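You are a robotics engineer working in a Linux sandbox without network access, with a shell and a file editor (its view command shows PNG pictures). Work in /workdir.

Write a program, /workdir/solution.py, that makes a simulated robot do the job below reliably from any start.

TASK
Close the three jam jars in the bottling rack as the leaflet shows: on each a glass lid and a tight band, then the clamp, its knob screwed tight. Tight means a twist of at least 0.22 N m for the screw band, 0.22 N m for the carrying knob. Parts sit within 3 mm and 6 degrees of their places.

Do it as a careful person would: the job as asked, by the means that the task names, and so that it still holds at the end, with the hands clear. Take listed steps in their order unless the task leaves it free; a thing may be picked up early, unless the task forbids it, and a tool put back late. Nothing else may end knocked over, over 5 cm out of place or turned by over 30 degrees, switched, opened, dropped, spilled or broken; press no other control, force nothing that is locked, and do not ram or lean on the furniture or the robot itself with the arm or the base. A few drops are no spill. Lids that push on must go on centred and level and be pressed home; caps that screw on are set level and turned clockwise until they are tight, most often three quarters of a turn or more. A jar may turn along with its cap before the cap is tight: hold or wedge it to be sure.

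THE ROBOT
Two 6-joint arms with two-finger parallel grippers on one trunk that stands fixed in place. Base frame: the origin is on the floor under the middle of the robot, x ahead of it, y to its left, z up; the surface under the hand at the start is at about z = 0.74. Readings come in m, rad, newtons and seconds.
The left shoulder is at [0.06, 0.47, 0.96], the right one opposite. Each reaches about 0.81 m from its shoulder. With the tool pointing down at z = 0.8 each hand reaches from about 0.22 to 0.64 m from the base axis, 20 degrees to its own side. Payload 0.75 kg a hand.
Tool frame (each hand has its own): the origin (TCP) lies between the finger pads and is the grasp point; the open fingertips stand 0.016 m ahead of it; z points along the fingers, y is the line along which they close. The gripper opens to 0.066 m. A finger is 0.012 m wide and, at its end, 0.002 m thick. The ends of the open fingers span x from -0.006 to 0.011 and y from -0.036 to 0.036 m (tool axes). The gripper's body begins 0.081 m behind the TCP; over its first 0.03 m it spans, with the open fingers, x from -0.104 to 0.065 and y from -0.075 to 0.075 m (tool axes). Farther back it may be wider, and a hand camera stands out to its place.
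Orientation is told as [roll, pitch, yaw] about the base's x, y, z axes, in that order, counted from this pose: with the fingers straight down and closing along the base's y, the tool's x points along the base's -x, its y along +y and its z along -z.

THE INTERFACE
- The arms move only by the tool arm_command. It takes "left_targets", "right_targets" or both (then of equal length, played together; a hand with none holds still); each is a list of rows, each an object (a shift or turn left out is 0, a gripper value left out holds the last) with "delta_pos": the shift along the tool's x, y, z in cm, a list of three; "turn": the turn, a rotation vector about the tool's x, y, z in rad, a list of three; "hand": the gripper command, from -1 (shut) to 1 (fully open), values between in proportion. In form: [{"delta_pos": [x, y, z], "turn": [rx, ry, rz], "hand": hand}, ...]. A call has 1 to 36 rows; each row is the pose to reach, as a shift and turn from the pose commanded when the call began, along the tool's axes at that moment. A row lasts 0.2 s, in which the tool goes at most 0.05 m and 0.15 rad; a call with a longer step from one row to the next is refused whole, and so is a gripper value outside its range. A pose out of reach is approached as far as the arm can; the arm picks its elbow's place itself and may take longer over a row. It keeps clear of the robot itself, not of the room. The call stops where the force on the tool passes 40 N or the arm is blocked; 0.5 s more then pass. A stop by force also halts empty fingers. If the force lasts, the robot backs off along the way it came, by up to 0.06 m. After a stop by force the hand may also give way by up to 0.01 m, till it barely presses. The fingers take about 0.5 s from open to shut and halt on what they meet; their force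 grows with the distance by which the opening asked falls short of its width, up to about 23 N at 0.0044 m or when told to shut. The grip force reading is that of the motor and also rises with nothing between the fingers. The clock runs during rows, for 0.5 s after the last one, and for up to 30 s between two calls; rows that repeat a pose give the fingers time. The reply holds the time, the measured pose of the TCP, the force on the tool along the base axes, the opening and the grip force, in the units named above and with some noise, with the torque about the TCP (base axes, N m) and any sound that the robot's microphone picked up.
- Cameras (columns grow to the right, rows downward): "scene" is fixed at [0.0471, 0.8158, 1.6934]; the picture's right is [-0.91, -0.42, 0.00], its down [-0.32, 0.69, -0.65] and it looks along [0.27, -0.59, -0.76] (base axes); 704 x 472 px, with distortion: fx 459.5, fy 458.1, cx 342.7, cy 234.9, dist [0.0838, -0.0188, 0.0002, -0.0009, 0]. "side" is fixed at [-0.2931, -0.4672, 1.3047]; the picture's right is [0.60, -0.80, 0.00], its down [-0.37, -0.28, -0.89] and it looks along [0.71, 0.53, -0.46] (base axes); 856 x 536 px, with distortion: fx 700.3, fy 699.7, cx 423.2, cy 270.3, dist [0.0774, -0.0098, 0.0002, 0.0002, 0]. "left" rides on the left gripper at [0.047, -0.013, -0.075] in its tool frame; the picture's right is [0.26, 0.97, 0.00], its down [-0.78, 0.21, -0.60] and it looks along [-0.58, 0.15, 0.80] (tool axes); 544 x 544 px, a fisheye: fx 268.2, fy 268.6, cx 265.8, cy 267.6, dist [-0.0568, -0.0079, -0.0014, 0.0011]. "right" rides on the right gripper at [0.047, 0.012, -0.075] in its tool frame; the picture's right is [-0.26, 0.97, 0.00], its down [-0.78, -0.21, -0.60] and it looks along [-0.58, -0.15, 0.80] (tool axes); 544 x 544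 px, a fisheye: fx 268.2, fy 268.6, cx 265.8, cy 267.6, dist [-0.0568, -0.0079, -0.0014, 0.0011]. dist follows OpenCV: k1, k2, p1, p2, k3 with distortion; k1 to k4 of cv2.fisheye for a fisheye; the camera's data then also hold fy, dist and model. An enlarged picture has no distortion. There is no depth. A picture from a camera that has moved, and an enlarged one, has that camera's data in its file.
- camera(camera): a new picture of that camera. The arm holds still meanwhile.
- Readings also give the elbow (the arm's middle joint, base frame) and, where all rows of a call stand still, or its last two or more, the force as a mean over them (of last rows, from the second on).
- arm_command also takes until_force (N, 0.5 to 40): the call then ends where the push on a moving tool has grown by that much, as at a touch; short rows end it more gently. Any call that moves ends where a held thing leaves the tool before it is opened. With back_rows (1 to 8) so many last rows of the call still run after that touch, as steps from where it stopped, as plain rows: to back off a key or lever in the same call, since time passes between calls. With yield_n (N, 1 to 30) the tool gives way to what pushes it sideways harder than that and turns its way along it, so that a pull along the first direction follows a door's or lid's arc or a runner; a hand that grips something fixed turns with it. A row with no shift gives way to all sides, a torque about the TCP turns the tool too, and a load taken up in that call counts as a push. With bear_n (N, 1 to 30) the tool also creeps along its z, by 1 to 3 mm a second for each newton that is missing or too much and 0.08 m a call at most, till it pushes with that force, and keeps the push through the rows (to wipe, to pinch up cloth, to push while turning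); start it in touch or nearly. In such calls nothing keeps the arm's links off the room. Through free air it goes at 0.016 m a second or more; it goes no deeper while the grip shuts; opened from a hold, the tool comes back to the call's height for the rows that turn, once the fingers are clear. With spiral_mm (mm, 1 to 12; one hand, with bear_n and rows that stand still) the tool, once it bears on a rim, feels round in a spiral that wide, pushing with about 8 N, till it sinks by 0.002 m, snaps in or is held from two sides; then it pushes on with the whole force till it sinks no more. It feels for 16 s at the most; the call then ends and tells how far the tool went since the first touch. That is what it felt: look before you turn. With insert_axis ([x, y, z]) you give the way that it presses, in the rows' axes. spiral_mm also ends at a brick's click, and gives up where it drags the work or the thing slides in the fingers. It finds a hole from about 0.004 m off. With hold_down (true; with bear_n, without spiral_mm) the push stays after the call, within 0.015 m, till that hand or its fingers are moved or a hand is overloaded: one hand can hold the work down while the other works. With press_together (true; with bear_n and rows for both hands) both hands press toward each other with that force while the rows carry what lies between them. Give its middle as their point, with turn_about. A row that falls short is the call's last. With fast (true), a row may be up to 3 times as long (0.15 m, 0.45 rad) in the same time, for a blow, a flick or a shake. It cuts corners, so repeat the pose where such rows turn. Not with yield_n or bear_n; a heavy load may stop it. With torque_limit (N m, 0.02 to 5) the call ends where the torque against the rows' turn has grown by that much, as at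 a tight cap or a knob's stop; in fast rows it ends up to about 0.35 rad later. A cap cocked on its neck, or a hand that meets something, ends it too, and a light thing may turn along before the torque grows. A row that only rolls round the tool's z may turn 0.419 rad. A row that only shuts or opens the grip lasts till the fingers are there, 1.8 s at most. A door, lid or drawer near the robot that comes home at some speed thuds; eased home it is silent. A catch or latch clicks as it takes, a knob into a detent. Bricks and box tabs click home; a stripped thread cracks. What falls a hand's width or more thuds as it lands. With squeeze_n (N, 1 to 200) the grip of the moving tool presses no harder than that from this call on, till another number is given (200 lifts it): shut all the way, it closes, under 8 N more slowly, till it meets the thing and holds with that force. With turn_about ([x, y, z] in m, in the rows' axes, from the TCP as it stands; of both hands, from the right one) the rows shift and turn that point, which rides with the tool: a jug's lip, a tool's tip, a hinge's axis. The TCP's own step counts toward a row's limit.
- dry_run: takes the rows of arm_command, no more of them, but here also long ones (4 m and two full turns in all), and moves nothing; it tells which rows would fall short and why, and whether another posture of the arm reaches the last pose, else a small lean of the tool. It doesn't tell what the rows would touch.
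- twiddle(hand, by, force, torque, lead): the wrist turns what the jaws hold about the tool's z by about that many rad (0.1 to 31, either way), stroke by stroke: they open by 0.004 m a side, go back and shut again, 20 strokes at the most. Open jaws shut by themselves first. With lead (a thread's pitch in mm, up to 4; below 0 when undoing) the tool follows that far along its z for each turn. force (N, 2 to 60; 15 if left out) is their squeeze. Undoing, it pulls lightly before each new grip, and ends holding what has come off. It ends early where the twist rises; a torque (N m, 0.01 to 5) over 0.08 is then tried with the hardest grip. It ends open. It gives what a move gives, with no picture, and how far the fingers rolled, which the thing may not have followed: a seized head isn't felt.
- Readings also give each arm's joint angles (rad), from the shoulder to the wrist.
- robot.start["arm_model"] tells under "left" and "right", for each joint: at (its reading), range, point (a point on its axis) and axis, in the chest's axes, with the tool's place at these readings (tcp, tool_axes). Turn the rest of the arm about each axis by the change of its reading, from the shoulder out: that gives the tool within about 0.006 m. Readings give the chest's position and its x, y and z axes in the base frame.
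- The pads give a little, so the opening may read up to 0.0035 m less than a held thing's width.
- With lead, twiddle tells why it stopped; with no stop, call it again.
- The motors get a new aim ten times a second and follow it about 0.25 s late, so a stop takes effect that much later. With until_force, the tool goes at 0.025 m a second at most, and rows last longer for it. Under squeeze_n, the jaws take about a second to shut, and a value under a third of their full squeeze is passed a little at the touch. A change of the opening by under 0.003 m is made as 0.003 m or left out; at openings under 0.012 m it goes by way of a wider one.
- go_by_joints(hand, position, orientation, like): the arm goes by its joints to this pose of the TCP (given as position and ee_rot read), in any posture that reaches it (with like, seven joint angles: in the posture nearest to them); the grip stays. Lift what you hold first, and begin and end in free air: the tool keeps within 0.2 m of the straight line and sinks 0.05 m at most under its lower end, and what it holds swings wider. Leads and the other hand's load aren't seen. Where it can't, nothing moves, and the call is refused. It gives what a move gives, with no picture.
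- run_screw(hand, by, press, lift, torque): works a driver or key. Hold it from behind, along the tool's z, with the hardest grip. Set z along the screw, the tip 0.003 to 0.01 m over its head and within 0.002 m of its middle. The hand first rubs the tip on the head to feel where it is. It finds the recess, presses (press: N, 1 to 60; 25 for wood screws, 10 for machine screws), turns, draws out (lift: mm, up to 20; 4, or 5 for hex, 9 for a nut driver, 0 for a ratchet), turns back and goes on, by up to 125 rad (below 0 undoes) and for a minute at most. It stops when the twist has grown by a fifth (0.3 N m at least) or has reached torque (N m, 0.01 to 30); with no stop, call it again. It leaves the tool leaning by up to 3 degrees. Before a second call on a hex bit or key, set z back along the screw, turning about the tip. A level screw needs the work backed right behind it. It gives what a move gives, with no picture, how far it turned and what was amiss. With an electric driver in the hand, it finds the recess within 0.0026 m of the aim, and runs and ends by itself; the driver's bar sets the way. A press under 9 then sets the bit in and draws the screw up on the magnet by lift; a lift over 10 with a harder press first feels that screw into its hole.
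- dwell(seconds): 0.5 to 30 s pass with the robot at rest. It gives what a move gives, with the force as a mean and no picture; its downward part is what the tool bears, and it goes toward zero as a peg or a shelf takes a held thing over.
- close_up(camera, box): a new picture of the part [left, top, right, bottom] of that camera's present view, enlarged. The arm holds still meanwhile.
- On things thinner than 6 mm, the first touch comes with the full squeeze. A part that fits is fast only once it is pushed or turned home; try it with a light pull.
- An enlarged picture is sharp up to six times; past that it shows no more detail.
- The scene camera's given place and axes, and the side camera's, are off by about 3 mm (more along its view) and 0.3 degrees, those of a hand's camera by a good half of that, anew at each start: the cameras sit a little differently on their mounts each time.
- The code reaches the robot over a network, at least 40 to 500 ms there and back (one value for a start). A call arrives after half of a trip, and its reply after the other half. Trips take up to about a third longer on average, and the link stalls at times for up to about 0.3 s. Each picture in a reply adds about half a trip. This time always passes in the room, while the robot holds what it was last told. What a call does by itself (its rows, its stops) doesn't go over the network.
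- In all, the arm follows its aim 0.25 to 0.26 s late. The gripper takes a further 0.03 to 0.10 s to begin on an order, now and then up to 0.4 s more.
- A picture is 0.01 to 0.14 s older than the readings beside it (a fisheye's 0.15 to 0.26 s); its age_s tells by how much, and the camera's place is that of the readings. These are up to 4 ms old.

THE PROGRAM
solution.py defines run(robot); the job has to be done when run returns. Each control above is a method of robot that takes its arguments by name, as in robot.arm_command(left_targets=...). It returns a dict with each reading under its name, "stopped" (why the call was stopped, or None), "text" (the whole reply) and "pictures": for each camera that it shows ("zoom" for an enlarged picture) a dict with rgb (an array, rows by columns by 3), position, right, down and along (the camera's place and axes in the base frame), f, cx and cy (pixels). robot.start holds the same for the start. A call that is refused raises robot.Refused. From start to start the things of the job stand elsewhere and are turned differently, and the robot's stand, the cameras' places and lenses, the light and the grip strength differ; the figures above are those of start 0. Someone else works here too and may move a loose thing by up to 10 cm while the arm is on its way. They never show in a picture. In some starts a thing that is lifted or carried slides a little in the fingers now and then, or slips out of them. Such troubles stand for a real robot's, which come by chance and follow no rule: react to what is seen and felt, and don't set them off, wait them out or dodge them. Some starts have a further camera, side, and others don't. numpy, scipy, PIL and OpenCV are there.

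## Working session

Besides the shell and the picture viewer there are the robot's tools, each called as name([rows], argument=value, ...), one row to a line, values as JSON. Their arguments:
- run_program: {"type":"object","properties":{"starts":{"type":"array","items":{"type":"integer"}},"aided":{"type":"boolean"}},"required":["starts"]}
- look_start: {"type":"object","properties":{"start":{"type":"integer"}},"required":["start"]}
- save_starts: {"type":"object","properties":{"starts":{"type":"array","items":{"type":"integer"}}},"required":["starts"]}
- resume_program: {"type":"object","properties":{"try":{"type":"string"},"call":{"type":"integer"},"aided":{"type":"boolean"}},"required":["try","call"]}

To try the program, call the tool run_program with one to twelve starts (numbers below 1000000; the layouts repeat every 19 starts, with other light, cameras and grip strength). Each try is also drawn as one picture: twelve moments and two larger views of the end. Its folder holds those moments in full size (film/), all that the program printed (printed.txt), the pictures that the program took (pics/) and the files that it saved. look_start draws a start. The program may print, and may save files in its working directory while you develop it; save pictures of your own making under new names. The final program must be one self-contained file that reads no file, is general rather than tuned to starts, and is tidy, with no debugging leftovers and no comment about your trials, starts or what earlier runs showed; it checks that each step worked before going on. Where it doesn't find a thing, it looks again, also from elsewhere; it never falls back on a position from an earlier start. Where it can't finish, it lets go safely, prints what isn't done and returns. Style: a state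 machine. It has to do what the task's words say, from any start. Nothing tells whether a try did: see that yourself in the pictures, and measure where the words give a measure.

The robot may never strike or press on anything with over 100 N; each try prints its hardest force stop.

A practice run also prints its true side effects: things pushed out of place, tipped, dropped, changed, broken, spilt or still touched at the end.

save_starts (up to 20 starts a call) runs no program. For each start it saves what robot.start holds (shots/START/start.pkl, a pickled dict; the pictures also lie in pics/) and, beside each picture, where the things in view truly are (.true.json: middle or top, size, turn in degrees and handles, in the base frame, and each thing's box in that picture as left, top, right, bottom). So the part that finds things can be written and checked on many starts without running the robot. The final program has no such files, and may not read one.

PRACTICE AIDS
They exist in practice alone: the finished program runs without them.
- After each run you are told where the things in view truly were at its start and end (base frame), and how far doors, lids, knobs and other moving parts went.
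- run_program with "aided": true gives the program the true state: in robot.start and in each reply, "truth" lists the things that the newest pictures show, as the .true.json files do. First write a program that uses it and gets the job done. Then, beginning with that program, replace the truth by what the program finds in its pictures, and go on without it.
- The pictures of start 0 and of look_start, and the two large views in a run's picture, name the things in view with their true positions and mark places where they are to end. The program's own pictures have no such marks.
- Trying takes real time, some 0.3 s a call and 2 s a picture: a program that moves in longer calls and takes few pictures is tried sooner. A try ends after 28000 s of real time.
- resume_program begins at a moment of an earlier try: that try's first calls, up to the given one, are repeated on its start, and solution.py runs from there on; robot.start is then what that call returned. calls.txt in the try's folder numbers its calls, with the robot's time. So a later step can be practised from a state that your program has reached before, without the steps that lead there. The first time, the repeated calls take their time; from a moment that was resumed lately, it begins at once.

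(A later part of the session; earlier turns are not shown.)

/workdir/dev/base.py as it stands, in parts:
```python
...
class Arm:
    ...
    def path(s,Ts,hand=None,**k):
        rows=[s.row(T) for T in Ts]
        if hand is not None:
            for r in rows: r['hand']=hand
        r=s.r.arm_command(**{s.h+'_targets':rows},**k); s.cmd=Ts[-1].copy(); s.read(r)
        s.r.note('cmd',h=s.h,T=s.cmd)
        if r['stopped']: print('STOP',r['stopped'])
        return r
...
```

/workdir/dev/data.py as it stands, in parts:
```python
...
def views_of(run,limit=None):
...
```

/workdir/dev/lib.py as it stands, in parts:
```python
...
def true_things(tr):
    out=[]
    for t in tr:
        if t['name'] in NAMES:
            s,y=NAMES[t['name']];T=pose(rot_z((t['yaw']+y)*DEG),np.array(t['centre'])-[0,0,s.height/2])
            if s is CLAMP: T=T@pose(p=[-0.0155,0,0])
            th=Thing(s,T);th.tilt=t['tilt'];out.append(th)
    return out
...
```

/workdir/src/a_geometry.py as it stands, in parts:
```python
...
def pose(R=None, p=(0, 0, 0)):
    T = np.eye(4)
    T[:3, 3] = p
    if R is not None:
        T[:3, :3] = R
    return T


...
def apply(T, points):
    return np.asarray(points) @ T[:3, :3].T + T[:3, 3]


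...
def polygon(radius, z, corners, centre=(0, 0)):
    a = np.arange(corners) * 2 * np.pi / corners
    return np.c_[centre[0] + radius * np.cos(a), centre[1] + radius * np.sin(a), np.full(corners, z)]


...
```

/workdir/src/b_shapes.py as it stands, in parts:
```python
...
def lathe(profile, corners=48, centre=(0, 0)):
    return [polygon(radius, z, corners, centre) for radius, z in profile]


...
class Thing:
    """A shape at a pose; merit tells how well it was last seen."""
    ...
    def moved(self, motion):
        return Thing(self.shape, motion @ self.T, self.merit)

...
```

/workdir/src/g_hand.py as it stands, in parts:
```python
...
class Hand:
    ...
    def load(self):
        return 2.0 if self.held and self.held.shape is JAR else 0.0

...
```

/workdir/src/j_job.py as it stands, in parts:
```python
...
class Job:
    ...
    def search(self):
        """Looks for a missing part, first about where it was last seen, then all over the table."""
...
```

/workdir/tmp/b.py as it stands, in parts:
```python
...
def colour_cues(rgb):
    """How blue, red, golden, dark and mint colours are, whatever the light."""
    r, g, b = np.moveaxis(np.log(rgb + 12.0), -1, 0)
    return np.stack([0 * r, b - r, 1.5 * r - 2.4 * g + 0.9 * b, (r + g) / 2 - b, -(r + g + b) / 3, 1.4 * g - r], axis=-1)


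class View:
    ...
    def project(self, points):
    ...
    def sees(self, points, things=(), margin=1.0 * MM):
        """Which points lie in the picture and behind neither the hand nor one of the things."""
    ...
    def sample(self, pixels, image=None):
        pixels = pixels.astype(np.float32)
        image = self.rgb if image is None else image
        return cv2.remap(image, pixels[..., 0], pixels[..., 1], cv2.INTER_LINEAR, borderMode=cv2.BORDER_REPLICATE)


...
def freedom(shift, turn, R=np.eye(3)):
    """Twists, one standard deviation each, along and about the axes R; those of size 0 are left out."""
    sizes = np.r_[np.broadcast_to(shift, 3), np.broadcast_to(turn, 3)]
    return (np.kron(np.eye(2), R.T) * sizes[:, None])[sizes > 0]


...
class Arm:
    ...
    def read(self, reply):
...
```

```bash
cd /workdir && cat src/d_kinematics.py src/e_arm.py src/f_calibration.py; cat dev/harness.py dev/wrapper.py dev/data.py dev/knobcol.py; cat build.py
```

```text
# ---------------------------------------------------------------- the arm's kinematics

class Chain:
    """Waist, shoulder, elbow, forearm roll, wrist pitch and wrist roll of one arm."""

    def __init__(self, start, side):
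        model = start['arm_model'][side]
        points = np.array(model['point'])
        self.shoulder = points[1] @ np.array(start['chest axes']) + start['chest position']
        upper = points[3] - points[1]
        self.upper, self.fore = np.linalg.norm(upper), np.linalg.norm(points[5] - points[3])
        self.hand = np.linalg.norm(model['tcp'] - points[5])
        self.crook = np.arctan2(upper @ np.cross(model['axis'][1], UP), upper[2]) - model['at'][1]
        self.limits = np.delete(model['range'], 2, axis=0)
        self.senses = np.where([1, 0, 0, 1, 0, 1], np.sign(model['axis'][0][2]), 1)

    def frames(self, q):
        """The tool's pose, and each joint's axis and a point on it."""
        waist = rot_z(q[0])
        elbow = self.shoulder + waist @ rot_y(q[1] + self.crook)[:, 2] * self.upper
        forearm = waist @ rot_y(q[1] + q[2]) @ rot_z(q[3])
        wrist = elbow + forearm[:, 2] * self.fore
        R = forearm @ rot_y(q[4]) @ rot_z(q[5])
        axes = np.array([UP, waist[:, 1], waist[:, 1], forearm[:, 2], forearm[:, 1], R[:, 2]])
        points = np.array([self.shoulder, self.shoulder, elbow, wrist, wrist, wrist])
        return pose(R, wrist + R[:, 2] * self.hand), axes, points

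    def pose(self, q):
        return self.frames(q)[0]

    def jacobian(self, q):
        T, axes, points = self.frames(q)
        return np.vstack([np.cross(axes, T[:3, 3] - points).T, axes.T])

    def wrist(self, T):
        return T[..., :3, 3] - T[..., :3, 2] * self.hand - self.shoulder

    def joints(self, T):
        """The joint angles for one pose or many; out of reach, those of the stretched arm."""
        x, y, z = np.moveaxis(self.wrist(T), -1, 0)
        cosine = (x * x + y * y + z * z - self.upper ** 2 - self.fore ** 2) / (2 * self.upper * self.fore)
        waist, bend = np.arctan2(y, x), np.arccos(np.clip(cosine, -1, 1))
        rise = np.arctan2(np.hypot(x, y), z) - np.arctan2(self.fore * np.sin(bend), self.upper + self.fore * np.cos(bend))
        forearm = Rotation.from_euler('ZY', np.stack([waist, rise + bend], axis=-1)).as_matrix()
        W = np.swapaxes(forearm, -1, -2) @ T[..., :3, :3]
        return np.stack([waist, rise - self.crook, bend + self.crook, np.arctan2(W[..., 1, 2], W[..., 0, 2]),
                         np.arccos(np.clip(W[..., 2, 2], -1, 1)), np.arctan2(W[..., 2, 1], -W[..., 2, 0])], axis=-1)

    def slack(self, q):
        """About how far, in rad, joint angles are from their limits, the stretched arm and the straight wrist."""
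        room = np.minimum(q - self.limits[:, 0], self.limits[:, 1] - q) * [1, 2, 1, 1, 1, 0.4]
        return np.min([(room - [0.2, 0.06, 0.2, 0.85, 0.1, 0.1]).min(axis=-1),
                       q[..., 2] - self.crook - 0.28, q[..., 4] - 0.2], axis=0)

    def within_reach(self, T):
        """The pose, leant about the fingertips where the arm would otherwise have to stretch."""
        for _ in range(30):
            wrist = self.wrist(T)
            if np.linalg.norm(wrist) < 0.993 * (self.upper + self.fore):
                break
            T = turned(T, rot(unit(np.cross(T[:3, 2], wrist)) * 0.008), apply(T, TIPS))
        return T

    def drawn_in(self, T):
        """The pose, shifted toward the shoulder till the elbow is well bent."""
        wrist = self.wrist(T)
        return shifted(T, unit(wrist) * min(0.97 * (self.upper + self.fore) - np.linalg.norm(wrist), 0))


# ---------------------------------------------------------------- driving an arm

class Arm:
    """One arm's motors. Poses here are as the motors read them.

    Friction makes each joint rest behind its command, by a lag that depends on the way it last went;
    the lags are learnt while moving and added to the commands.
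    """
    USUAL_LAGS = np.array([[2, 48, 17, 2, 3, 2], [-2, 1, -1, -2, -4, -2]]) * 0.001

    def __init__(self, robot, side):
        self.robot, self.side = robot, side
        self.chain = Chain(robot.start, side)
        self.lags = self.USUAL_LAGS.copy()
        self.in_doubt = True
        self.read(robot.start)
        self.command = self.reading

    def read(self, reply):
        value = {key.removeprefix(self.side + '_'): entry for key, entry in reply.items()}
        self.reading = pose(Rotation.from_euler('xyz', value['ee_rot']).as_matrix() @ TOOL_DOWN, value['position'])
        self.q = self.chain.joints(self.reading)
        self.opening = value['gripper_width']
        self.force, self.moment = np.array(value['contact_force']), np.array(value['moment'])
        self.stopped = reply.get('stopped')
        if self.stopped:
            self.command = self.reading
        self.hindered = any(words in reply.get('text', '') for words in ('out of reach', 'leant on'))
        self.stopped = self.stopped or self.hindered
        self.in_doubt |= bool(self.stopped) or np.linalg.norm(self.force) > 37.5

    def jump(self, T):
        """Goes to a pose by the joints, after which the commanded pose is known exactly."""
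        angles = Rotation.from_matrix(T[:3, :3] @ TOOL_DOWN).as_euler('xyz')
        reply = self.robot.go_by_joints(hand=self.side, position=T[:3, 3].tolist(), orientation=angles.tolist(),
                                        like=np.insert(self.chain.joints(T) * self.chain.senses, 2, 0).tolist())
        self.command, self.in_doubt = T, False
        self.read(reply)
        self.robot.note('cmd', h=self.side, T=self.command)  # dev

    def send(self, commands, opening=None, **options):
        grip = {} if opening is None else {'hand': float(np.clip(2 * opening / FULL_OPENING - 1, -1, 1))}
        for first in range(0, len(commands), 36):
            batch = commands[first:first + 36]
            steps = [inv(self.command) @ T for T in batch]
            rows = [{'delta_pos': (S[:3, 3] * 100).tolist(), 'turn': rotvec(S[:3, :3]).tolist(), **grip} for S in steps]
            reply = self.robot.arm_command(**{self.side + '_targets': rows}, **options)
            self.command = batch[-1]
            self.read(reply)
            self.robot.note('cmd', h=self.side, T=self.command)  # dev
            if self.stopped:
                break

    def follow(self, path, learn=0, jump=False, **options):
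        """Moves through a list of joint angles; returns whether it got to the end without a stop."""
        if self.in_doubt:
            self.jump(self.chain.pose(self.q - self.lags.mean(axis=0)))
            note('   resync', '#%d' % self.robot.n)  # dev
        q, commands = self.q, [self.command]
        lag = q - self.chain.joints(self.command)
        way = np.zeros(6)
        for index, goal in enumerate(path):
            pull = np.clip(np.abs(goal - q) / 0.002, 0, 1)
            way += (np.sign(goal - q) - way) * pull
            lag += (np.where(goal > q, self.lags[1], self.lags[0]) - lag) * pull
            for stage in [goal] if index else [q, goal]:
                commands += line(commands[-1], self.chain.pose(stage - lag), 48 * MM, 0.145)
            q = goal
        if jump:
            self.jump(commands[-1])
        else:
            self.send(commands[1:], **options)
        if not self.stopped:
            self.lags[(way > 0).astype(int), range(6)] += learn * np.abs(way) * np.clip(self.q - q, -0.02, 0.02)
            self.lags = self.USUAL_LAGS + np.clip(self.lags - self.USUAL_LAGS, -0.03, 0.03)
        return not self.stopped

    def trim(self, T, point, tolerances):
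        """Corrects the pose about a point of the tool, sparing the sticky shoulder and never pressing down hard."""
        lags, lowered = self.lags.copy(), 0
        for _ in range(5):
            error = gap(self.reading @ pose(p=point), T @ pose(p=point)) / tolerances
            if np.linalg.norm(error) < 1 or self.hindered:
                return
            lowered -= error[2] * tolerances[2]
            if lowered > 15 * MM:
                break
            J = carried(self.chain.jacobian(self.q), self.reading[:3, :3] @ point) / tolerances[:, None]
            for used in ([1, 0, 1, 1, 1, 1], [1] * 6):
                step = np.linalg.lstsq(J * used, error, rcond=1e-4)[0]
                if np.linalg.norm(J @ step - error) < 0.7:
                    break
            self.follow([self.q + step], learn=0.3, jump=True)
        if np.linalg.norm(error) > 2:
            self.lags = lags


# ---------------------------------------------------------------- where the hands truly are

class Calibration:
    """A Kalman filter over the errors of both arms and over the places of board and rack.

    Every hand picture that shows the board or the rack corrects it. The state is in standard deviations.
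    """
    ARM = {'left': slice(0, 30), 'right': slice(30, 60)}
    PLACE = {BOARD: slice(60, 63), RACK: slice(63, 66)}
    PLACE_FREEDOM = freedom([5 * MM, 5 * MM, 0], [0, 0, 0.7 * DEG])
    JOINT_ERROR, BASE_ERROR = 0.04, 5 * MM
    MOUNT_FREEDOM = freedom(2 * MM, 0.005)

    def __init__(self):
        self.marks = {}
        self.x, self.P = np.zeros(66), np.eye(66)
        self.last = {}

    def effects(self, chain, q, load):
        """The tool's twist per unit of: joint offsets, base offsets, sag, and what only holds nearby."""
        T, axes, points = chain.frames(q)
        J = chain.jacobian(q)
        weights = [(8, points[1:3].mean(axis=0)), (7.5, points[2:4].mean(axis=0)),
                   (7, apply(T, [-0.015, 0, -0.11])), (load, T[:3, 3])]
        torques = [sum(w * np.cross(UP, at - points[j]) @ axes[j] for w, at in weights[np.clip(j - 1, 0, 2):])
                   for j in range(6)]
        base = np.eye(6)
        base[:3, 3:] = np.cross(np.eye(3), T[:3, 3] - chain.shoulder).T
        sag = J * torques * [0, 0.005, 0.01, 0.03, 0.03, 0.1]
        return np.hstack([J * self.JOINT_ERROR, base @ freedom(self.BASE_ERROR, 0.01), sag, freedom(0.5 * MM, 0.002)])

    def tool(self, arm, reading, load=0):
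        """The true pose of the tool that reads so."""
        return nudged(reading, self.effects(arm.chain, arm.chain.joints(reading), load) @ self.x[self.ARM[arm.side]][:24])

    def reading(self, arm, tool, load=0):
        """The reading at which the tool truly has this pose."""
        reading = tool
        for _ in range(4):
            reading = nudged(reading, gap(self.tool(arm, reading, load), tool))
        return reading

    def rough_joints(self, arm, tools):
        """About the joint readings for many poses at once."""
        x = self.x[self.ARM[arm.side]]
        return arm.chain.joints(shifted(tools, -x[6:9] * self.BASE_ERROR)) - x[:6] * self.JOINT_ERROR

    def mount(self, side, nominal):
        return nudged(nominal, self.x[self.ARM[side]][24:] @ self.MOUNT_FREEDOM)

    def place(self, board, rack):
        self.marks.update({BOARD: board, RACK: rack})
        self.loosen(1.5)

    def loosen(self, share):
        """Allows for the rack having been pushed, and the board a little with it."""
        self.P[60:, 60:] += np.diag(share * np.array([0.3, 0.3, 0.2, 1, 1, 3])) ** 2

    def forget_nearby(self, arm):
        way = np.linalg.norm(arm.q - self.last.get(arm.side, arm.q))
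        self.last[arm.side] = arm.q
        keep = np.ones(len(self.x))
        keep[self.ARM[arm.side]][18:24] = 0.9 * np.exp(-way / 0.5)
        self.x, self.P = self.x * keep, self.P * np.outer(keep, keep) + np.diag(1 - keep ** 2)

    def register(self, hand, view, mounted, others):
        """Learns from a hand picture and gives it its true pose; returns whether the rack is missing from it."""
        self.forget_nearby(hand.arm)
        missing = False
        for shape in (RACK, BOARD):
            rack = self.marks[RACK]
            groups = {RACK: [rack] + [thing.moved(rack.T) for thing in mounted], BOARD: [self.marks[BOARD]]}
            cover = others + groups[RACK] * (shape is BOARD)
            tool, view.T, centre = hand.tool, hand.eye, self.marks[shape].T[:3, 3]
            G = np.zeros((6, len(self.x)))
            G[:, self.PLACE[shape]] = self.PLACE_FREEDOM.T
            G[:, self.ARM[hand.side]] = -np.hstack([
                carried(self.effects(hand.chain, hand.arm.q, hand.load), centre - tool[:3, 3]),
                carried(np.kron(np.eye(2), tool[:3, :3]) @ self.MOUNT_FREEDOM, centre - view.T[:3, 3])])
            root = np.linalg.cholesky(G @ self.P @ G.T + freedom(0.3 * MM, 0.002) ** 2)
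            fit = search([view], groups[shape], root.T, centre, cover, tries=2)
            view.debug = getattr(view, 'debug', '') + ' %s n%d q%.2f x%.0f' % (shape.name, fit.count, fit.quality, fit.x @ fit.x)  # dev
            if fit.count > 25 and fit.quality > shape.enough:
                self.update(np.linalg.solve(root, G), fit)
            elif shape is RACK:
                missing = fit.count > 150 and fit.quality < 0.78 * RACK.enough
        view.T = hand.eye
        return missing

    def update(self, sensitivity, fit):
        gain = self.P @ sensitivity.T
        self.x += gain @ fit.x
        self.P -= gain @ (np.eye(6) - np.linalg.inv(fit.information)) @ gain.T
        for shape, place in self.PLACE.items():
            self.marks[shape].T = nudged(self.marks[shape].T, self.x[place] @ self.PLACE_FREEDOM)
            self.x[place] = 0
"""dev wrapper: logs every call, keeps truth for the notes, real-time limit, checkpoints."""
import os
os.environ['OMP_NUM_THREADS']=os.environ['OPENBLAS_NUM_THREADS']='1'
import sys,traceback; sys.path.insert(0,'/workdir/dev')
import lib
from lib import *
cv2.setNumThreads(1)
class Rec:
    def __init__(s,robot,limit,log=True):
        s.r=robot; s.start=s.last=robot.start; s.Refused=robot.Refused; s.f=open('log.pkl' if log else os.devnull,'wb'); pickle.dump(('start',{},robot.start),s.f); s.n=0; s.t0=time.time(); s.limit=limit; s.clock=0; s.hook=None; s.seen(robot.start)
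    def seen(s,r):
        s.clock=r.get('clock',s.clock)
        if 'truth' in r: TRUTH[:]=true_things(r['truth'])
    def note(s,name,**k): pickle.dump((name,k,None),s.f); s.f.flush()
    def checkpoint(s,job,state):
        k=[t for t in TRUTH if t.shape is RACK]
        if k and state.name=='CHOOSE' and not OFFSET.any(): OFFSET[:]=job.bench.rack.middle-k[0].middle
        if s.hook: s.hook(job,state)
    def __getattr__(s,n):
        def call(**k):
            s.n+=1
            if time.time()-s.t0>s.limit or os.path.exists('/workdir/STOP'): raise SystemExit('time limit')
            try: r=getattr(s.r,n)(**k)
            except s.Refused as e:
                pickle.dump(('refused',k,str(e)),s.f); raise
            pickle.dump((n,k,r),s.f); s.f.flush(); s.last=r; s.seen(r)
            extra=[l for l in r['text'].split('\n') if l and ('reach' in l or not l.startswith(('left','right','chest','clock','stops so','hardest press')))]
            if n not in('camera','close_up') and extra: note(' ## %d'%s.n,n,' | '.join(extra)[:160])
            return r
        return call
def main(robot,limit=2400,hook=None):
    LOG[0]=open('notes.txt','w');r=Rec(robot,limit);r.hook=hook;REC[0]=r
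    try: lib.run(r)
    except BaseException as e: note('CRASH',traceback.format_exc());print('CRASH',repr(e))
    note('END real %.0f s, clock %.0f'%(time.time()-r.t0,r.clock))
import sys,os; sys.path.insert(0,'/workdir/dev')
import harness
def run(robot): harness.main(robot,7000)
import sys; sys.path.insert(0,'/workdir/dev')
from lib import *
def views_of(run,limit=None):
    L=load(f'/workdir/runs/{run}/log.pkl',limit);start=L[0][2];out=[];last=None;scenes=[]
    for n,k,r in L:
        if n=='camera':
            last=r
            if k['camera']=='scene': scenes.append(View(r['pictures']['scene']))
        if n=='view':
            v=View(last['pictures'][k['side']]);v.rawT=v.T;v.T=k['T'];v.tag=k['tag'];v.tool=k['tool'];v.side=k['side'];v.truth=last.get('truth');v.reply=last;v.held=k['held'];v.k=k
            v.riders=[(inv(v.T)@k['tool']@T,s) for T,s in hand_solids(k['w'])];out.append(v)
    return start,out,scenes
def bgr(v): return np.clip(v.rgb[...,::-1],0,255).astype(np.uint8)
import sys,re; sys.path.insert(0,'/workdir/dev')
from data import *
for run in sys.argv[1:]:
    start,views,_=views_of(run);A=[];F=[]
    false=[np.array(list(map(float,m[2].split())))*MM for m in re.finditer(r'cand knob .*? (0\.(?:2[4-9]|[3-9]\d)) knob\((.*?)\) t\d+ <err\((.*?)\)',open(f'/workdir/runs/{run}/notes.txt').read()) if np.abs(list(map(float,m[3].split()))).max()>30][:12]
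    def col(v,p):
        pts=p+np.vstack([polygon(.011,0,10),polygon(.005,0,5)])
        c=v.sample(v.project(pts[None]))[0];q=colour_cues(c)
        return np.median(c.mean(1)),np.median(q[:,BLUE]),np.percentile(c.mean(1),75),np.percentile(np.abs(q[:,BLUE]),75)
    for v in views[3:]:
        tr=true_things(v.truth);rk=[t for t in tr if t.shape is RACK]
        if not rk: continue
        off=Thing(RACK,v.k['rack']).middle-rk[0].middle;oth=[o for o in tr if o.shape not in(BOARD,KNOB)]
        for t in tr:
            p=t.middle+off+UP*.009
            if t.shape is KNOB and t.tilt<10 and np.linalg.norm(v.T[:3,3]-p)<.4 and v.sees(p+polygon(.015,0,8),oth,.003).all(): A.append(col(v,p))
        for p in false:
            if np.linalg.norm(v.T[:3,3]-p)<.45 and v.sees(p[None],oth).all(): F.append(col(v,p))
    pr=lambda A:np.percentile(A,[2,50,98],axis=0).T.round(2).tolist() if A else ''
    ok=lambda A:np.mean([(a[0]<95 and abs(a[1])<.25) for a in A]).round(2) if A else ''
    print(run[4:],len(A),pr(A)[:2],ok(A),'false',len(F),ok(F));del views
"""concatenates src/*.py into one file, without the lines that end in '# dev'"""
import glob,sys
text=''.join(open(f).read() for f in sorted(glob.glob('/workdir/src/*.py')))
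text=''.join(l for l in text.splitlines(True) if not l.rstrip().endswith('# dev'))
out=sys.argv[1] if len(sys.argv)>1 else '/workdir/solution.py'
open(out,'w').write(text);compile(text,out,'exec')
assert 'note(' not in text
print(out,text.count('\n'),'lines; longest',max(map(len,text.splitlines())))
```

```bash
cd /workdir && ls runs | tail -40 && cat dev/falsepos.py && cat dev/lib.py | head -80 && df -h /workdir | tail -1
```

```text
018_start386
018_start388
018_start389
018_start390
018_start391
018_start392
018_start394
018_start395
019_start381
019_start385
019_start387
019_start391
019_start392
019_start393
019_start394
019_start396
019_start397
019_start398
020_start381
020_start383
020_start384
020_start390
020_start397
020_start398
021_start0
021_start1
021_start3
021_start4
022_start394
022_start399
022_start401
022_start404
022_start405
022_start406
022_start407
022_start408
022_start409
022_start410
022_start412
022_start414
"""merits of parts that are not on their seats"""
import sys; sys.path.insert(0,'/workdir/dev')
from data import *
import lib,collections
lib.LOG[0]=open('/dev/null','w')
SH={s.name:s for s in (JAR,LID,BAND,CLAMP,KNOB)}
rng=np.random.default_rng(1);S=collections.defaultdict(list)
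def meas(v,thing,shift,turn,spin,others):
    own=thing.T[:3,:3]
    basis=np.vstack([freedom(shift*MM,turn*DEG*np.array([1,1,0]),own),freedom(0,[0,0,spin*DEG*bool(thing.shape.period)],own)])
    return search([v],[thing],basis,thing.middle,[o for o in others if o.shape is RACK or np.linalg.norm((o.middle-thing.middle)[:2])>.012]).found
for run in sys.argv[1:]:
    start,views,_=views_of(run)
    for v in views[16::3]:
        if v.held: continue
        rack=Thing(RACK,v.k['rack']);mounted=[Thing(SH[n],rack.T@T) for n,T in v.k['mounted']];others=[Thing(SH[n],T) for n,T in v.k['others']]
        tr=true_things(v.truth)
        for c in list(SOCKETS)+[(0,0)]:
            p=apply(rack.T,np.r_[c,0]*MM)
            there=[t.shape for t in tr if t.shape not in(RACK,BOARD) and np.linalg.norm((t.middle-p)[:2])<.03]
            order=[(JAR,10),(LID,78.3),(BAND,80)] if np.any(c) else [(CLAMP,95.5),(KNOB,119)]
            for s,h in order:
                th=Thing(s,rack.T@pose(p=np.r_[c,h]*MM))
                if not v.sees(th.middle[None]).all(): continue
                ok=any(t.shape is s and np.linalg.norm(t.middle-th.middle)<.007 and t.tilt<4 for t in tr)
                if s in there and (not ok or any(o in there for o,_ in order[order.index((s,h))+1:])): continue
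                a=meas(v,th,2,3,5,[rack]+mounted+others)
                b=clearest(meas(v,th.moved(pose(p=UP*z)),6,12,15,[rack]+mounted+others) for z in(.004,s.entry))
                S[s.name,ok].append((a.merit/s.enough,b.merit/s.enough,np.linalg.norm(v.T[:3,3]-th.middle)))
                if s not in there: break
for k,a in sorted(S.items()):
    a=np.array(a);print(k,len(a),np.percentile(a[:,0],[0,10,50,90,98,100]),np.percentile(a[:,1],[0,10,50,90,98,100]))
import glob,pickle,time,sys
for _f in sorted(glob.glob('/workdir/src/*.py')): exec(compile(open(_f).read(),_f,'exec'))
from plot import panel,grid
np.set_printoptions(precision=3,suppress=True,linewidth=170)
def load(fn,limit=None):
    out=[]
    with open(fn,'rb') as f:
        while limit is None or sum(o[0]=='view' for o in out)<limit:
            try: out.append(pickle.load(f))
            except Exception: break
    return out
def rpy(a): return Rotation.from_euler('xyz',a).as_matrix()@TOOL_DOWN
NAMES={'plum jam jar':(JAR,30),'glass lid':(LID,0),'screw band':(BAND,0),'three-armed clamp':(CLAMP,90),'carrying knob':(KNOB,0),'bottling rack':(RACK,90),'preserving board':(BOARD,0)}
def true_things(tr):
    out=[]
    for t in tr:
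        if t['name'] in NAMES:
            s,y=NAMES[t['name']];T=pose(rot_z((t['yaw']+y)*DEG),np.array(t['centre'])-[0,0,s.height/2])
            if s is CLAMP: T=T@pose(p=[-0.0155,0,0])
            th=Thing(s,T);th.tilt=t['tilt'];out.append(th)
    return out
def draw(view,things,others=(),S=2,crop=None,size=None):
    tr=Trace(view,things,others,3)
    im=np.clip(view.rgb[...,::-1],0,255).astype(np.uint8);o=np.zeros(2)
    if crop is not None:
        c,h=crop;o=np.array(c)-h;S=size/(2*h);dim=(size,size)
    else: dim=(int(im.shape[1]*S),int(im.shape[0]*S))
    im=cv2.warpAffine(im,np.array([[S,0,-o[0]*S],[0,S,-o[1]*S]],float),dim,flags=cv2.INTER_CUBIC)
    if len(tr.points):
        for u,s in zip(tr.pixels,tr.support()):
            cv2.circle(im,tuple(np.round((u-o)*S*16).astype(int)),16,(0,255,0) if s>0.3 else (255,0,255),-1,cv2.LINE_AA,4)
    return im

TRUTH=[];OFFSET=np.zeros(3);LOG=[sys.stdout]
def fmt(a):
    if isinstance(a,Thing):
        o='%s%s t%.0f'%(a.shape.name,fmt(a.middle),tilt(a.T)/DEG);c=[t for t in TRUTH if t.shape is a.shape]
        if c:
            t=min(c,key=lambda t:np.linalg.norm(t.middle-a.middle));o+=' <err%s t%d'%(fmt(a.middle-t.middle-OFFSET),t.tilt)
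            if a.shape in(JAR,CLAMP,RACK,BOARD) and t.tilt<20: o+=' y%.1f'%(wrap(heading(a.T[:,0])-heading(t.T[:,0]),a.shape.period or np.pi)/DEG)
            o+='>'
        return o
    if isinstance(a,np.ndarray): return '('+' '.join(('%.1f' if abs(x)<.02 else '%.0f')%(x*1e3) for x in a)+')'
    if isinstance(a,(float,np.floating)): return '%.2f'%a
    return str(a)
REC=[None]
def record(name,**k):
    if REC[0]: REC[0].note(name,n=REC[0].n,**k)
def note(*a): print(*map(fmt,a),file=LOG[0],flush=True)
/dev/vda        252G   15G   67G  18% /
```

```bash
cd /workdir && cp -r src backup/src_022 && cat > dev/knob2.py <<'EOF'
import sys,re; sys.path.insert(0,'/workdir/dev')
from data import *
import lib
lib.LOG[0]=open('/dev/null','w')
out=[]
def col(v,T):
    pts=apply(T,np.array(lathe([(11,26),(5,26)],12))*MM)
    c=v.sample(v.project(pts)).reshape(-1,3);q=colour_cues(c)
    return np.median(c.mean(1)),np.median(q[:,BLUE]),np.median(q[:,DARK])
for run in sys.argv[1:]:
    start,views,_=views_of(run);A=[];F=[]
    false=[np.array(list(map(float,m[2].split())))*MM for m in re.finditer(r'cand knob .*? (0\.(?:2[0-9]|[3-9]\d)) knob\((.*?)\) t\d+ <err\((.*?)\)',open(f'/workdir/runs/{run}/notes.txt').read()) if np.abs(list(map(float,m[3].split()))).max()>30][:10]
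    for i,v in enumerate(views[3:]):
        if v.truth is None: continue
        tr=true_things(v.truth);rk=[t for t in tr if t.shape is RACK]
        if not rk: continue
        off=Thing(RACK,v.k['rack']).middle-rk[0].middle;oth=[o.moved(pose(p=off)) for o in tr if o.shape not in(BOARD,KNOB)]
        for t in tr:
            if t.shape is KNOB and t.tilt<5 and np.linalg.norm(v.T[:3,3]-t.middle)<.4 and v.sees(t.middle+off+polygon(.015,0.009,8),oth,.003).all():
                th=t.moved(pose(p=off));f=search([v],[th],freedom(2.5*MM,[4*DEG,4*DEG,10*DEG]),th.middle,oth,2).found
                A.append((f.merit,*col(v,f.T),np.linalg.norm(v.T[:3,3]-t.middle)))
        for p in false if i%5==0 else []:
            if np.linalg.norm(v.T[:3,3]-p)<.4 and v.sees(p[None],oth).all() and all(np.linalg.norm(t.middle-p)>.04 for t in tr if t.shape is KNOB):
                th=Thing(KNOB,pose(p=p-UP*.017));f=search([v],[th],freedom(4*MM,[4*DEG,4*DEG,10*DEG]),th.middle,oth,2).found
                F.append((f.merit,*col(v,f.T),np.linalg.norm(v.T[:3,3]-p)))
    out.append((run,A,F));del views
    pr=lambda A:np.percentile(A,[2,50,98],axis=0).T.round(2).tolist()[:3] if A else ''
    print(run,len(A),pr(A),'F',len(F),pr(F),flush=True)
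pickle.dump(out,open('/workdir/tmp/knob2_%s.pkl'%sys.argv[1],'wb'))
EOF
(timeout 550 python3 dev/knob2.py $(ls runs | grep ^022 | head -6) > tmp/k1.txt &  timeout 550 python3 dev/knob2.py $(ls runs | grep ^022 | tail -6) > tmp/k2.txt; wait); cat tmp/k1.txt tmp/k2.txt
```

```text
022_start394 55 [[0.33, 0.65, 0.72], [48.66, 74.47, 103.5], [-0.13, -0.08, -0.0]] F 0 
022_start399 17 [[0.38, 0.5, 0.64], [44.07, 61.03, 109.97], [-0.23, -0.18, -0.16]] F 2 [[0.2, 0.24, 0.29], [29.54, 34.2, 38.87], [-0.74, -0.69, -0.65]]
022_start401 45 [[0.09, 0.41, 0.64], [42.49, 59.16, 197.39], [-0.25, -0.0, 0.05]] F 60 [[0.0, 0.13, 0.27], [19.72, 101.47, 233.5], [-0.58, 0.09, 0.75]]
022_start404 16 [[0.31, 0.51, 0.66], [37.49, 55.74, 75.05], [-0.06, 0.04, 0.06]] F 1 [[0.12, 0.12, 0.12], [21.04, 21.04, 21.04], [-0.55, -0.55, -0.55]]
022_start405 37 [[0.35, 0.55, 0.71], [43.14, 56.43, 97.32], [-0.17, -0.04, 0.01]] F 0 
022_start406 32 [[0.3, 0.56, 0.72], [45.35, 64.29, 105.16], [-0.08, -0.05, 0.02]] F 0 
022_start407 15 [[0.46, 0.63, 0.67], [44.42, 56.86, 86.11], [-0.06, -0.0, 0.09]] F 0 
022_start408 16 [[0.28, 0.53, 0.71], [41.04, 54.49, 96.75], [-0.18, -0.1, -0.05]] F 2 [[0.14, 0.16, 0.18], [20.62, 29.74, 38.86], [-0.69, -0.63, -0.57]]
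022_start409 22 [[0.27, 0.56, 0.69], [32.04, 48.09, 72.96], [-0.06, 0.03, 0.1]] F 0 
022_start410 31 [[0.39, 0.61, 0.7], [35.88, 53.32, 72.98], [-0.06, -0.01, 0.05]] F 0 
022_start412 27 [[0.33, 0.57, 0.69], [57.47, 72.06, 104.11], [-0.1, -0.04, -0.0]] F 0 
022_start414 18 [[0.39, 0.55, 0.67], [41.46, 63.15, 138.56], [-0.19, 0.0, 0.03]] F 0 
```

```bash
cd /workdir && python3 - <<'EOF'
import pickle,glob,numpy as np
np.set_printoptions(precision=2,suppress=True,linewidth=170)
A=[];F=[]
for f in glob.glob('tmp/knob2_*.pkl'):
    for run,a,b in pickle.load(open(f,'rb')):
        A+=a;F+=b
        if '401' in run: print(np.array(a)[np.array(a)[:,0]<.36])
A=np.array(A);F=np.array(F)
print(F[F[:,0]>.17])
print(A[(A[:,1]>105)|(abs(A[:,2]+.07)>.2)])
EOF
```

```text
[[  0.25  59.16   0.01  -4.26   0.37]
 [  0.27  65.3   -0.    -4.35   0.37]
 [  0.26  60.82   0.01  -4.29   0.37]
 [  0.31  58.29   0.    -4.25   0.38]
 [  0.34  50.43  -0.03  -4.13   0.28]
 [  0.34  43.05  -0.01  -4.01   0.17]
 [  0.28  41.9    0.01  -3.99   0.13]
 [  0.28  43.06   0.    -4.01   0.13]
 [  0.34 158.57  -0.21  -5.13   0.29]
 [  0.31 185.89  -0.21  -5.28   0.28]
 [  0.04 192.75  -0.25  -5.32   0.26]
 [  0.17 231.42  -0.21  -5.49   0.28]
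 [  0.28  54.89   0.01  -4.2    0.34]
 [  0.21  69.35  -0.11  -4.39   0.32]
 [  0.21  49.04  -0.07  -4.11   0.34]
 [  0.27  42.57   0.01  -4.     0.13]
 [  0.33  68.48  -0.01  -4.39   0.35]
 [  0.28  44.58   0.01  -4.04   0.13]
 [  0.1  165.39  -0.25  -5.17   0.25]
 [  0.31  60.85   0.    -4.29   0.35]]
[[  0.18  20.24  -0.69  -3.43   0.4 ]
 [  0.29  29.34  -0.74  -3.68   0.4 ]
 [  0.19  39.07  -0.65  -3.9    0.17]
 [  0.18  72.82   0.63  -4.41   0.38]
 [  0.21  77.95   0.57  -4.48   0.17]
 [  0.25  25.57  -0.58  -3.6    0.4 ]
 [  0.23  25.64  -0.58  -3.6    0.39]
 [  0.27  20.1   -0.57  -3.44   0.2 ]
 [  0.27  19.64  -0.56  -3.43   0.2 ]
 [  0.17  51.88   0.45  -4.14   0.28]
 [  0.18  55.28   0.46  -4.19   0.29]
 [  0.17  53.38   0.45  -4.16   0.33]
 [  0.22  45.24   0.74  -4.01   0.33]
 [  0.18 124.07  -0.44  -4.9    0.37]
 [  0.18  73.65  -0.33  -4.44   0.37]
 [  0.18  41.32   0.74  -3.93   0.37]
 [  0.28  44.     0.73  -3.99   0.36]
 [  0.19  20.41  -0.56  -3.45   0.17]
 [  0.24  18.66  -0.55  -3.4    0.16]
 [  0.18  66.86   0.48  -4.35   0.26]
 [  0.19  67.21   0.48  -4.35   0.27]
 [  0.19  40.57   0.79  -3.91   0.37]]
[[  0.58 106.16  -0.08  -4.77   0.13]
 [  0.46 115.96  -0.03  -4.85   0.13]
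 [  0.38 162.64   0.02  -5.16   0.12]
 [  0.54 157.79   0.04  -5.13   0.17]
 [  0.5  117.3   -0.19  -4.86   0.13]
 [  0.34 158.57  -0.21  -5.13   0.29]
 [  0.31 185.89  -0.21  -5.28   0.28]
 [  0.04 192.75  -0.25  -5.32   0.26]
 [  0.17 231.42  -0.21  -5.49   0.28]
 [  0.1  165.39  -0.25  -5.17   0.25]
 [  0.38 165.02  -0.2   -5.17   0.35]
 [  0.57 118.17  -0.04  -4.87   0.32]]
```

```bash
cd /workdir && cat dev/sub.py && grep -n "knob" runs/022_start401/notes.txt | grep -E "route|SETBACK|fallen|either" | cut -c1-170 | head -60
```

```text
def sub(p,*pairs):
    p='/workdir/'+p;s=open(p).read()
    for a,b in pairs:
        assert s.count(a)==1,(p,a,s.count(a))
        s=s.replace(a,b)
    open(p,'w').write(s)
707: route knob(610 -216 769) t0 <err(2.0 -3.1 -0.1) t0> 3.25 right h21 lean54 (305 95 740)
711:!!! SETBACK the knob is not where it was
720:  either 0.68 knob(608 -213 769) t0 <err(0.3 0.2 -0.3) t0> 0.61 knob(610 -214 773) t179 <err(2.8 -1.3 4.0) t0>
722: route knob(608 -213 769) t0 <err(0.3 0.2 -0.3) t0> 3.12 right h21 lean48 (495 95 871)
726:!!! SETBACK the knob is not where it was
734:  either 0.74 knob(608 -213 769) t0 <err(0.3 0.2 -0.3) t0> 0.55 knob(611 -213 774) t177 <err(3.5 -0.6 4.5) t0>
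736: route knob(608 -213 769) t0 <err(0.3 0.2 -0.3) t0> 3.10 right h21 lean48 (495 95 871)
740:!!! SETBACK the knob is not where it was
761:  fallen knob (782 -132 766) 1.26 knob(784 -126 767) t29 <err(177 87 -1.7) t0>
762:  fallen knob (610 -206 778) 1.26 knob(784 -126 767) t29 <err(177 87 -1.7) t0>
763:  fallen knob (468 -10.0 788) 1.26 knob(784 -126 767) t29 <err(177 87 -1.7) t0>
764:  fallen knob (560 44 788) 1.26 knob(784 -126 767) t29 <err(177 87 -1.7) t0>
765:  fallen knob (556 16.0 810) 1.26 knob(784 -126 767) t29 <err(177 87 -1.7) t0>
766:  either 0.44 knob(784 -126 767) t29 <err(177 87 -1.7) t0> 0.34 knob(785 -122 770) t151 <err(177 91 1.5) t0>
786:  fallen knob (782 -132 766) 1.26 knob(784 -126 767) t29 <err(177 87 -1.7) t0>
787:  fallen knob (610 -206 778) 1.26 knob(784 -126 767) t29 <err(177 87 -1.7) t0>
788:  fallen knob (472 186 788) 1.26 knob(784 -126 767) t29 <err(177 87 -1.7) t0>
789:  fallen knob (468 -10.0 788) 1.26 knob(784 -126 767) t29 <err(177 87 -1.7) t0>
790:  fallen knob (502 48 810) 1.26 knob(784 -126 767) t29 <err(177 87 -1.7) t0>
791:  fallen knob (470 186 810) 1.26 knob(784 -126 767) t29 <err(177 87 -1.7) t0>
792:  either 0.44 knob(784 -126 767) t29 <err(177 87 -1.7) t0> 0.34 knob(785 -122 770) t151 <err(177 91 1.5) t0>
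812:  fallen knob (784 -118 766) 1.13 knob(787 -124 763) t28 <err(180 89 -5.6) t0>
813:  fallen knob (802 -34 766) 1.13 knob(787 -124 763) t28 <err(180 89 -5.6) t0>
814:  fallen knob (562 56 788) 1.48 knob(557 77 780) t107 <err(-51 289 11.5) t0>
815:  either 0.52 knob(557 77 780) t107 <err(-51 289 11.5) t0> 0.47 knob(559 76 780) t73 <err(-48 289 11.4) t0>
817: route knob(557 77 780) t107 <err(-51 289 11.5) t0> inf
818:!!! SETBACK no hand can get at the knob
839:  either 0.51 knob(613 -223 757) t0 <err(5.2 -10.4 -11.9) t0> 0.25 knob(614 -225 759) t179 <err(6.3 -11.7 -9.6) t0>
841: route knob(613 -223 757) t0 <err(5.2 -10.4 -11.9) t0> inf
842:!!! SETBACK no hand can get at the knob
863:  fallen knob (782 -124 766) 1.08 knob(573 65 770) t90 <err(-35 278 1.3) t0>
864:  fallen knob (804 -34 766) 1.08 knob(573 65 770) t90 <err(-35 278 1.3) t0>
865:  fallen knob (466 -8.0 788) 1.08 knob(573 65 770) t90 <err(-35 278 1.3) t0>
866:  either 0.38 knob(573 65 770) t90 <err(-35 278 1.3) t0> 0.33 knob(572 65 769) t90 <err(-36 278 0.5) t0>
886:  fallen knob (782 -124 766) 1.10 knob(572 65 770) t90 <err(-35 278 1.2) t0>
887:  fallen knob (804 -34 766) 1.10 knob(572 65 770) t90 <err(-35 278 1.2) t0>
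888:  fallen knob (466 -8.0 788) 1.10 knob(572 65 770) t90 <err(-35 278 1.2) t0>
889:  fallen knob (566 132 788) 1.10 knob(572 65 770) t90 <err(-35 278 1.2) t0>
890:  fallen knob (510 132 897) 1.10 knob(572 65 770) t90 <err(-35 278 1.2) t0>
891:  either 0.38 knob(572 65 770) t90 <err(-35 278 1.2) t0> 0.33 knob(572 65 769) t90 <err(-35 278 0.5) t0>
911:  fallen knob (784 -116 766) 1.08 knob(608 -213 768) t0 <err(0.8 -0.5 -0.8) t0>
912:  fallen knob (608 -208 778) 1.20 knob(608 -214 767) t3 <err(0.8 -0.9 -1.8) t0>
913:  fallen knob (462 -2.0 788) 1.20 knob(608 -214 767) t3 <err(0.8 -0.9 -1.8) t0>
914:  fallen knob (558 56 788) 1.49 knob(564 79 779) t96 <err(-44 292 9.9) t0>
915:  either 0.52 knob(564 79 779) t96 <err(-44 292 9.9) t0> 0.25 knob(563 79 778) t83 <err(-45 292 8.9) t0>
917: route knob(564 79 779) t96 <err(-44 292 9.9) t0> inf
918:!!! SETBACK no hand can get at the knob
939:  fallen knob (858 68 766) 0.72 knob(849 57 764) t119 <err(241 269 -5.4) t0>
940:  fallen knob (574 -230 772) 0.82 knob(576 -224 764) t41 <err(-31 -11.2 -4.8) t0>
941:  fallen knob (504 32 788) 0.82 knob(576 -224 764) t41 <err(-31 -11.2 -4.8) t0>
942:  fallen knob (582 124 810) 0.82 knob(576 -224 764) t41 <err(-31 -11.2 -4.8) t0>
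943:  fallen knob (456 96 897) 0.82 knob(576 -224 764) t41 <err(-31 -11.2 -4.8) t0>
944:  fallen knob (536 138 897) 0.82 knob(576 -224 764) t41 <err(-31 -11.2 -4.8) t0>
945:  either 0.29 knob(576 -224 764) t41 <err(-31 -11.2 -4.8) t0> 0.09 knob(572 -226 764) t138 <err(-36 -12.9 -4.9) t0>
965:  fallen knob (858 58 766) 0.84 knob(853 62 764) t134 <err(246 275 -5.1) t0>
966:  fallen knob (574 -230 772) 0.84 knob(853 62 764) t134 <err(246 275 -5.1) t0>
967:  fallen knob (486 180 788) 0.84 knob(853 62 764) t134 <err(246 275 -5.1) t0>
968:  fallen knob (502 32 788) 0.84 knob(853 62 764) t134 <err(246 275 -5.1) t0>
969:  fallen knob (474 186 810) 0.84 knob(853 62 764) t134 <err(246 275 -5.1) t0>
970:  fallen knob (564 134 810) 0.84 knob(853 62 764) t134 <err(246 275 -5.1) t0>
```

```bash
cd /workdir && grep -n -E "SETBACK|^ route|^SEARCH" runs/022_start407/notes.txt | cut -c1-170 | head -40; cat dev/plans.py
```

```text
38: route jar(630 301 789) t0 <err(-1.6 1.2 0.0) t0 y-0.6> 1.57 left h63 lean36 (556 4.1 762)
52:!!! SETBACK the jar has slipped out of the fingers
56:SEARCH t=190 #54
63: route jar(340 148 777) t0 <err(-1.2 -0.6 0.1) t0 y1.1> 1.78 right h63 lean36 (556 4.2 762)
103: route jar(663 146 789) t0 <err(-0.7 1.4 -0.2) t0 y-0.9> 1.24 left h63 lean36 (464 -50 762)
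139: route jar(640 14.1 777) t89 <err(0.9 1.4 -0.2) t90> inf
140:!!! SETBACK no hand can get at the jar
143:SEARCH t=382 #132
150: route jar(640 13.8 777) t89 <err(1.6 1.1 -0.4) t90> inf
151:!!! SETBACK no hand can get at the jar
154:SEARCH t=432 #142
161: route jar(640 14.3 777) t89 <err(1.3 1.7 -0.1) t90> inf
162:!!! SETBACK no hand can get at the jar
165:SEARCH t=479 #152
172: route jar(640 14.1 777) t89 <err(1.5 1.4 0.1) t90> inf
173:!!! SETBACK no hand can get at the jar
176:SEARCH t=527 #162
183: route jar(640 14.2 777) t91 <err(1.3 1.6 0.1) t90> inf
184:!!! SETBACK no hand can get at the jar
187:SEARCH t=576 #172
194: route jar(640 14.2 777) t90 <err(1.1 1.6 0.1) t90> inf
195:!!! SETBACK no hand can get at the jar
198:SEARCH t=627 #182
205: route jar(639 14.9 777) t92 <err(0.2 2.2 0.5) t90> inf
206:!!! SETBACK no hand can get at the jar
209:SEARCH t=674 #192
216: route jar(640 14.5 778) t92 <err(0.7 1.8 0.7) t90> inf
217:!!! SETBACK no hand can get at the jar
220:SEARCH t=722 #202
227: route jar(641 13.5 776) t89 <err(2.0 0.8 -1.0) t90> inf
228:!!! SETBACK no hand can get at the jar
231:SEARCH t=772 #212
238: route jar(640 14.2 777) t90 <err(1.3 1.5 0.3) t90> inf
239:!!! SETBACK no hand can get at the jar
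242:SEARCH t=821 #222
249: route jar(640 14.1 777) t90 <err(1.6 1.4 -0.1) t90> inf
250:!!! SETBACK no hand can get at the jar
253:SEARCH t=869 #232
260: route jar(640 14.7 777) t89 <err(1.2 2.0 0.0) t90> inf
261:!!! SETBACK no hand can get at the jar
"""offline: plan every transfer of saved starts, from the truth"""
import os
os.environ['OMP_NUM_THREADS']=os.environ['OPENBLAS_NUM_THREADS']='1'
from data import *
import json,lib
class R:
    n=0;Refused=KeyError
    def note(s,*a,**k): pass
def bench_of(n):
    s=pickle.load(open(f'/workdir/shots/{n}/start.pkl','rb'));tr={}
    for f in glob.glob(f'/workdir/shots/{n}/**/*.true.json',recursive=True):
        d=json.load(open(f))
        for t in d if isinstance(d,list) else d['things']: tr[t['name'],tuple(t.get('centre',()))]=t
    th=true_things(tr.values());TRUTH[:]=th;r=R();r.start=s;j=Job(r)
    j.calibration.marks.update({t.shape:t for t in th if t.shape in(BOARD,RACK)});j.bench=Bench(j.calibration)
    j.bench.loose=[t for t in th if t.shape not in(BOARD,RACK) and t.tilt<45]
    return j
if __name__=='__main__':
  LOG[0]=open(os.devnull,'w')
  for n in map(int,sys.argv[2:]):
    j=bench_of(n);b=j.bench;out=[];t0=time.time()
    for seat in b.seats:
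        if any(t.shape is seat.shape for t in b.loose):
            if sys.argv[1]=='all' or seat.shape.name in sys.argv[1]:
                part,tr=b.route(j.hands,seat)
                out.append('%s%s %s'%(seat.shape.name[0],'' if part.tilt<5 else '/',('%.1f %s%s'%(tr.cost,tr.text[0]+tr.text.split('lean')[1],'' if tr.target.is_seat else ' VIA')) if tr else 'NONE'))
            else: part=next(t for t in b.loose if t.shape is seat.shape)
            b.loose.remove(part)
        seat.part=Thing(seat.shape,seat.T.copy());seat.tight=True
    print(n,'%.0fs'%(time.time()-t0),' | '.join(out),flush=True)
```

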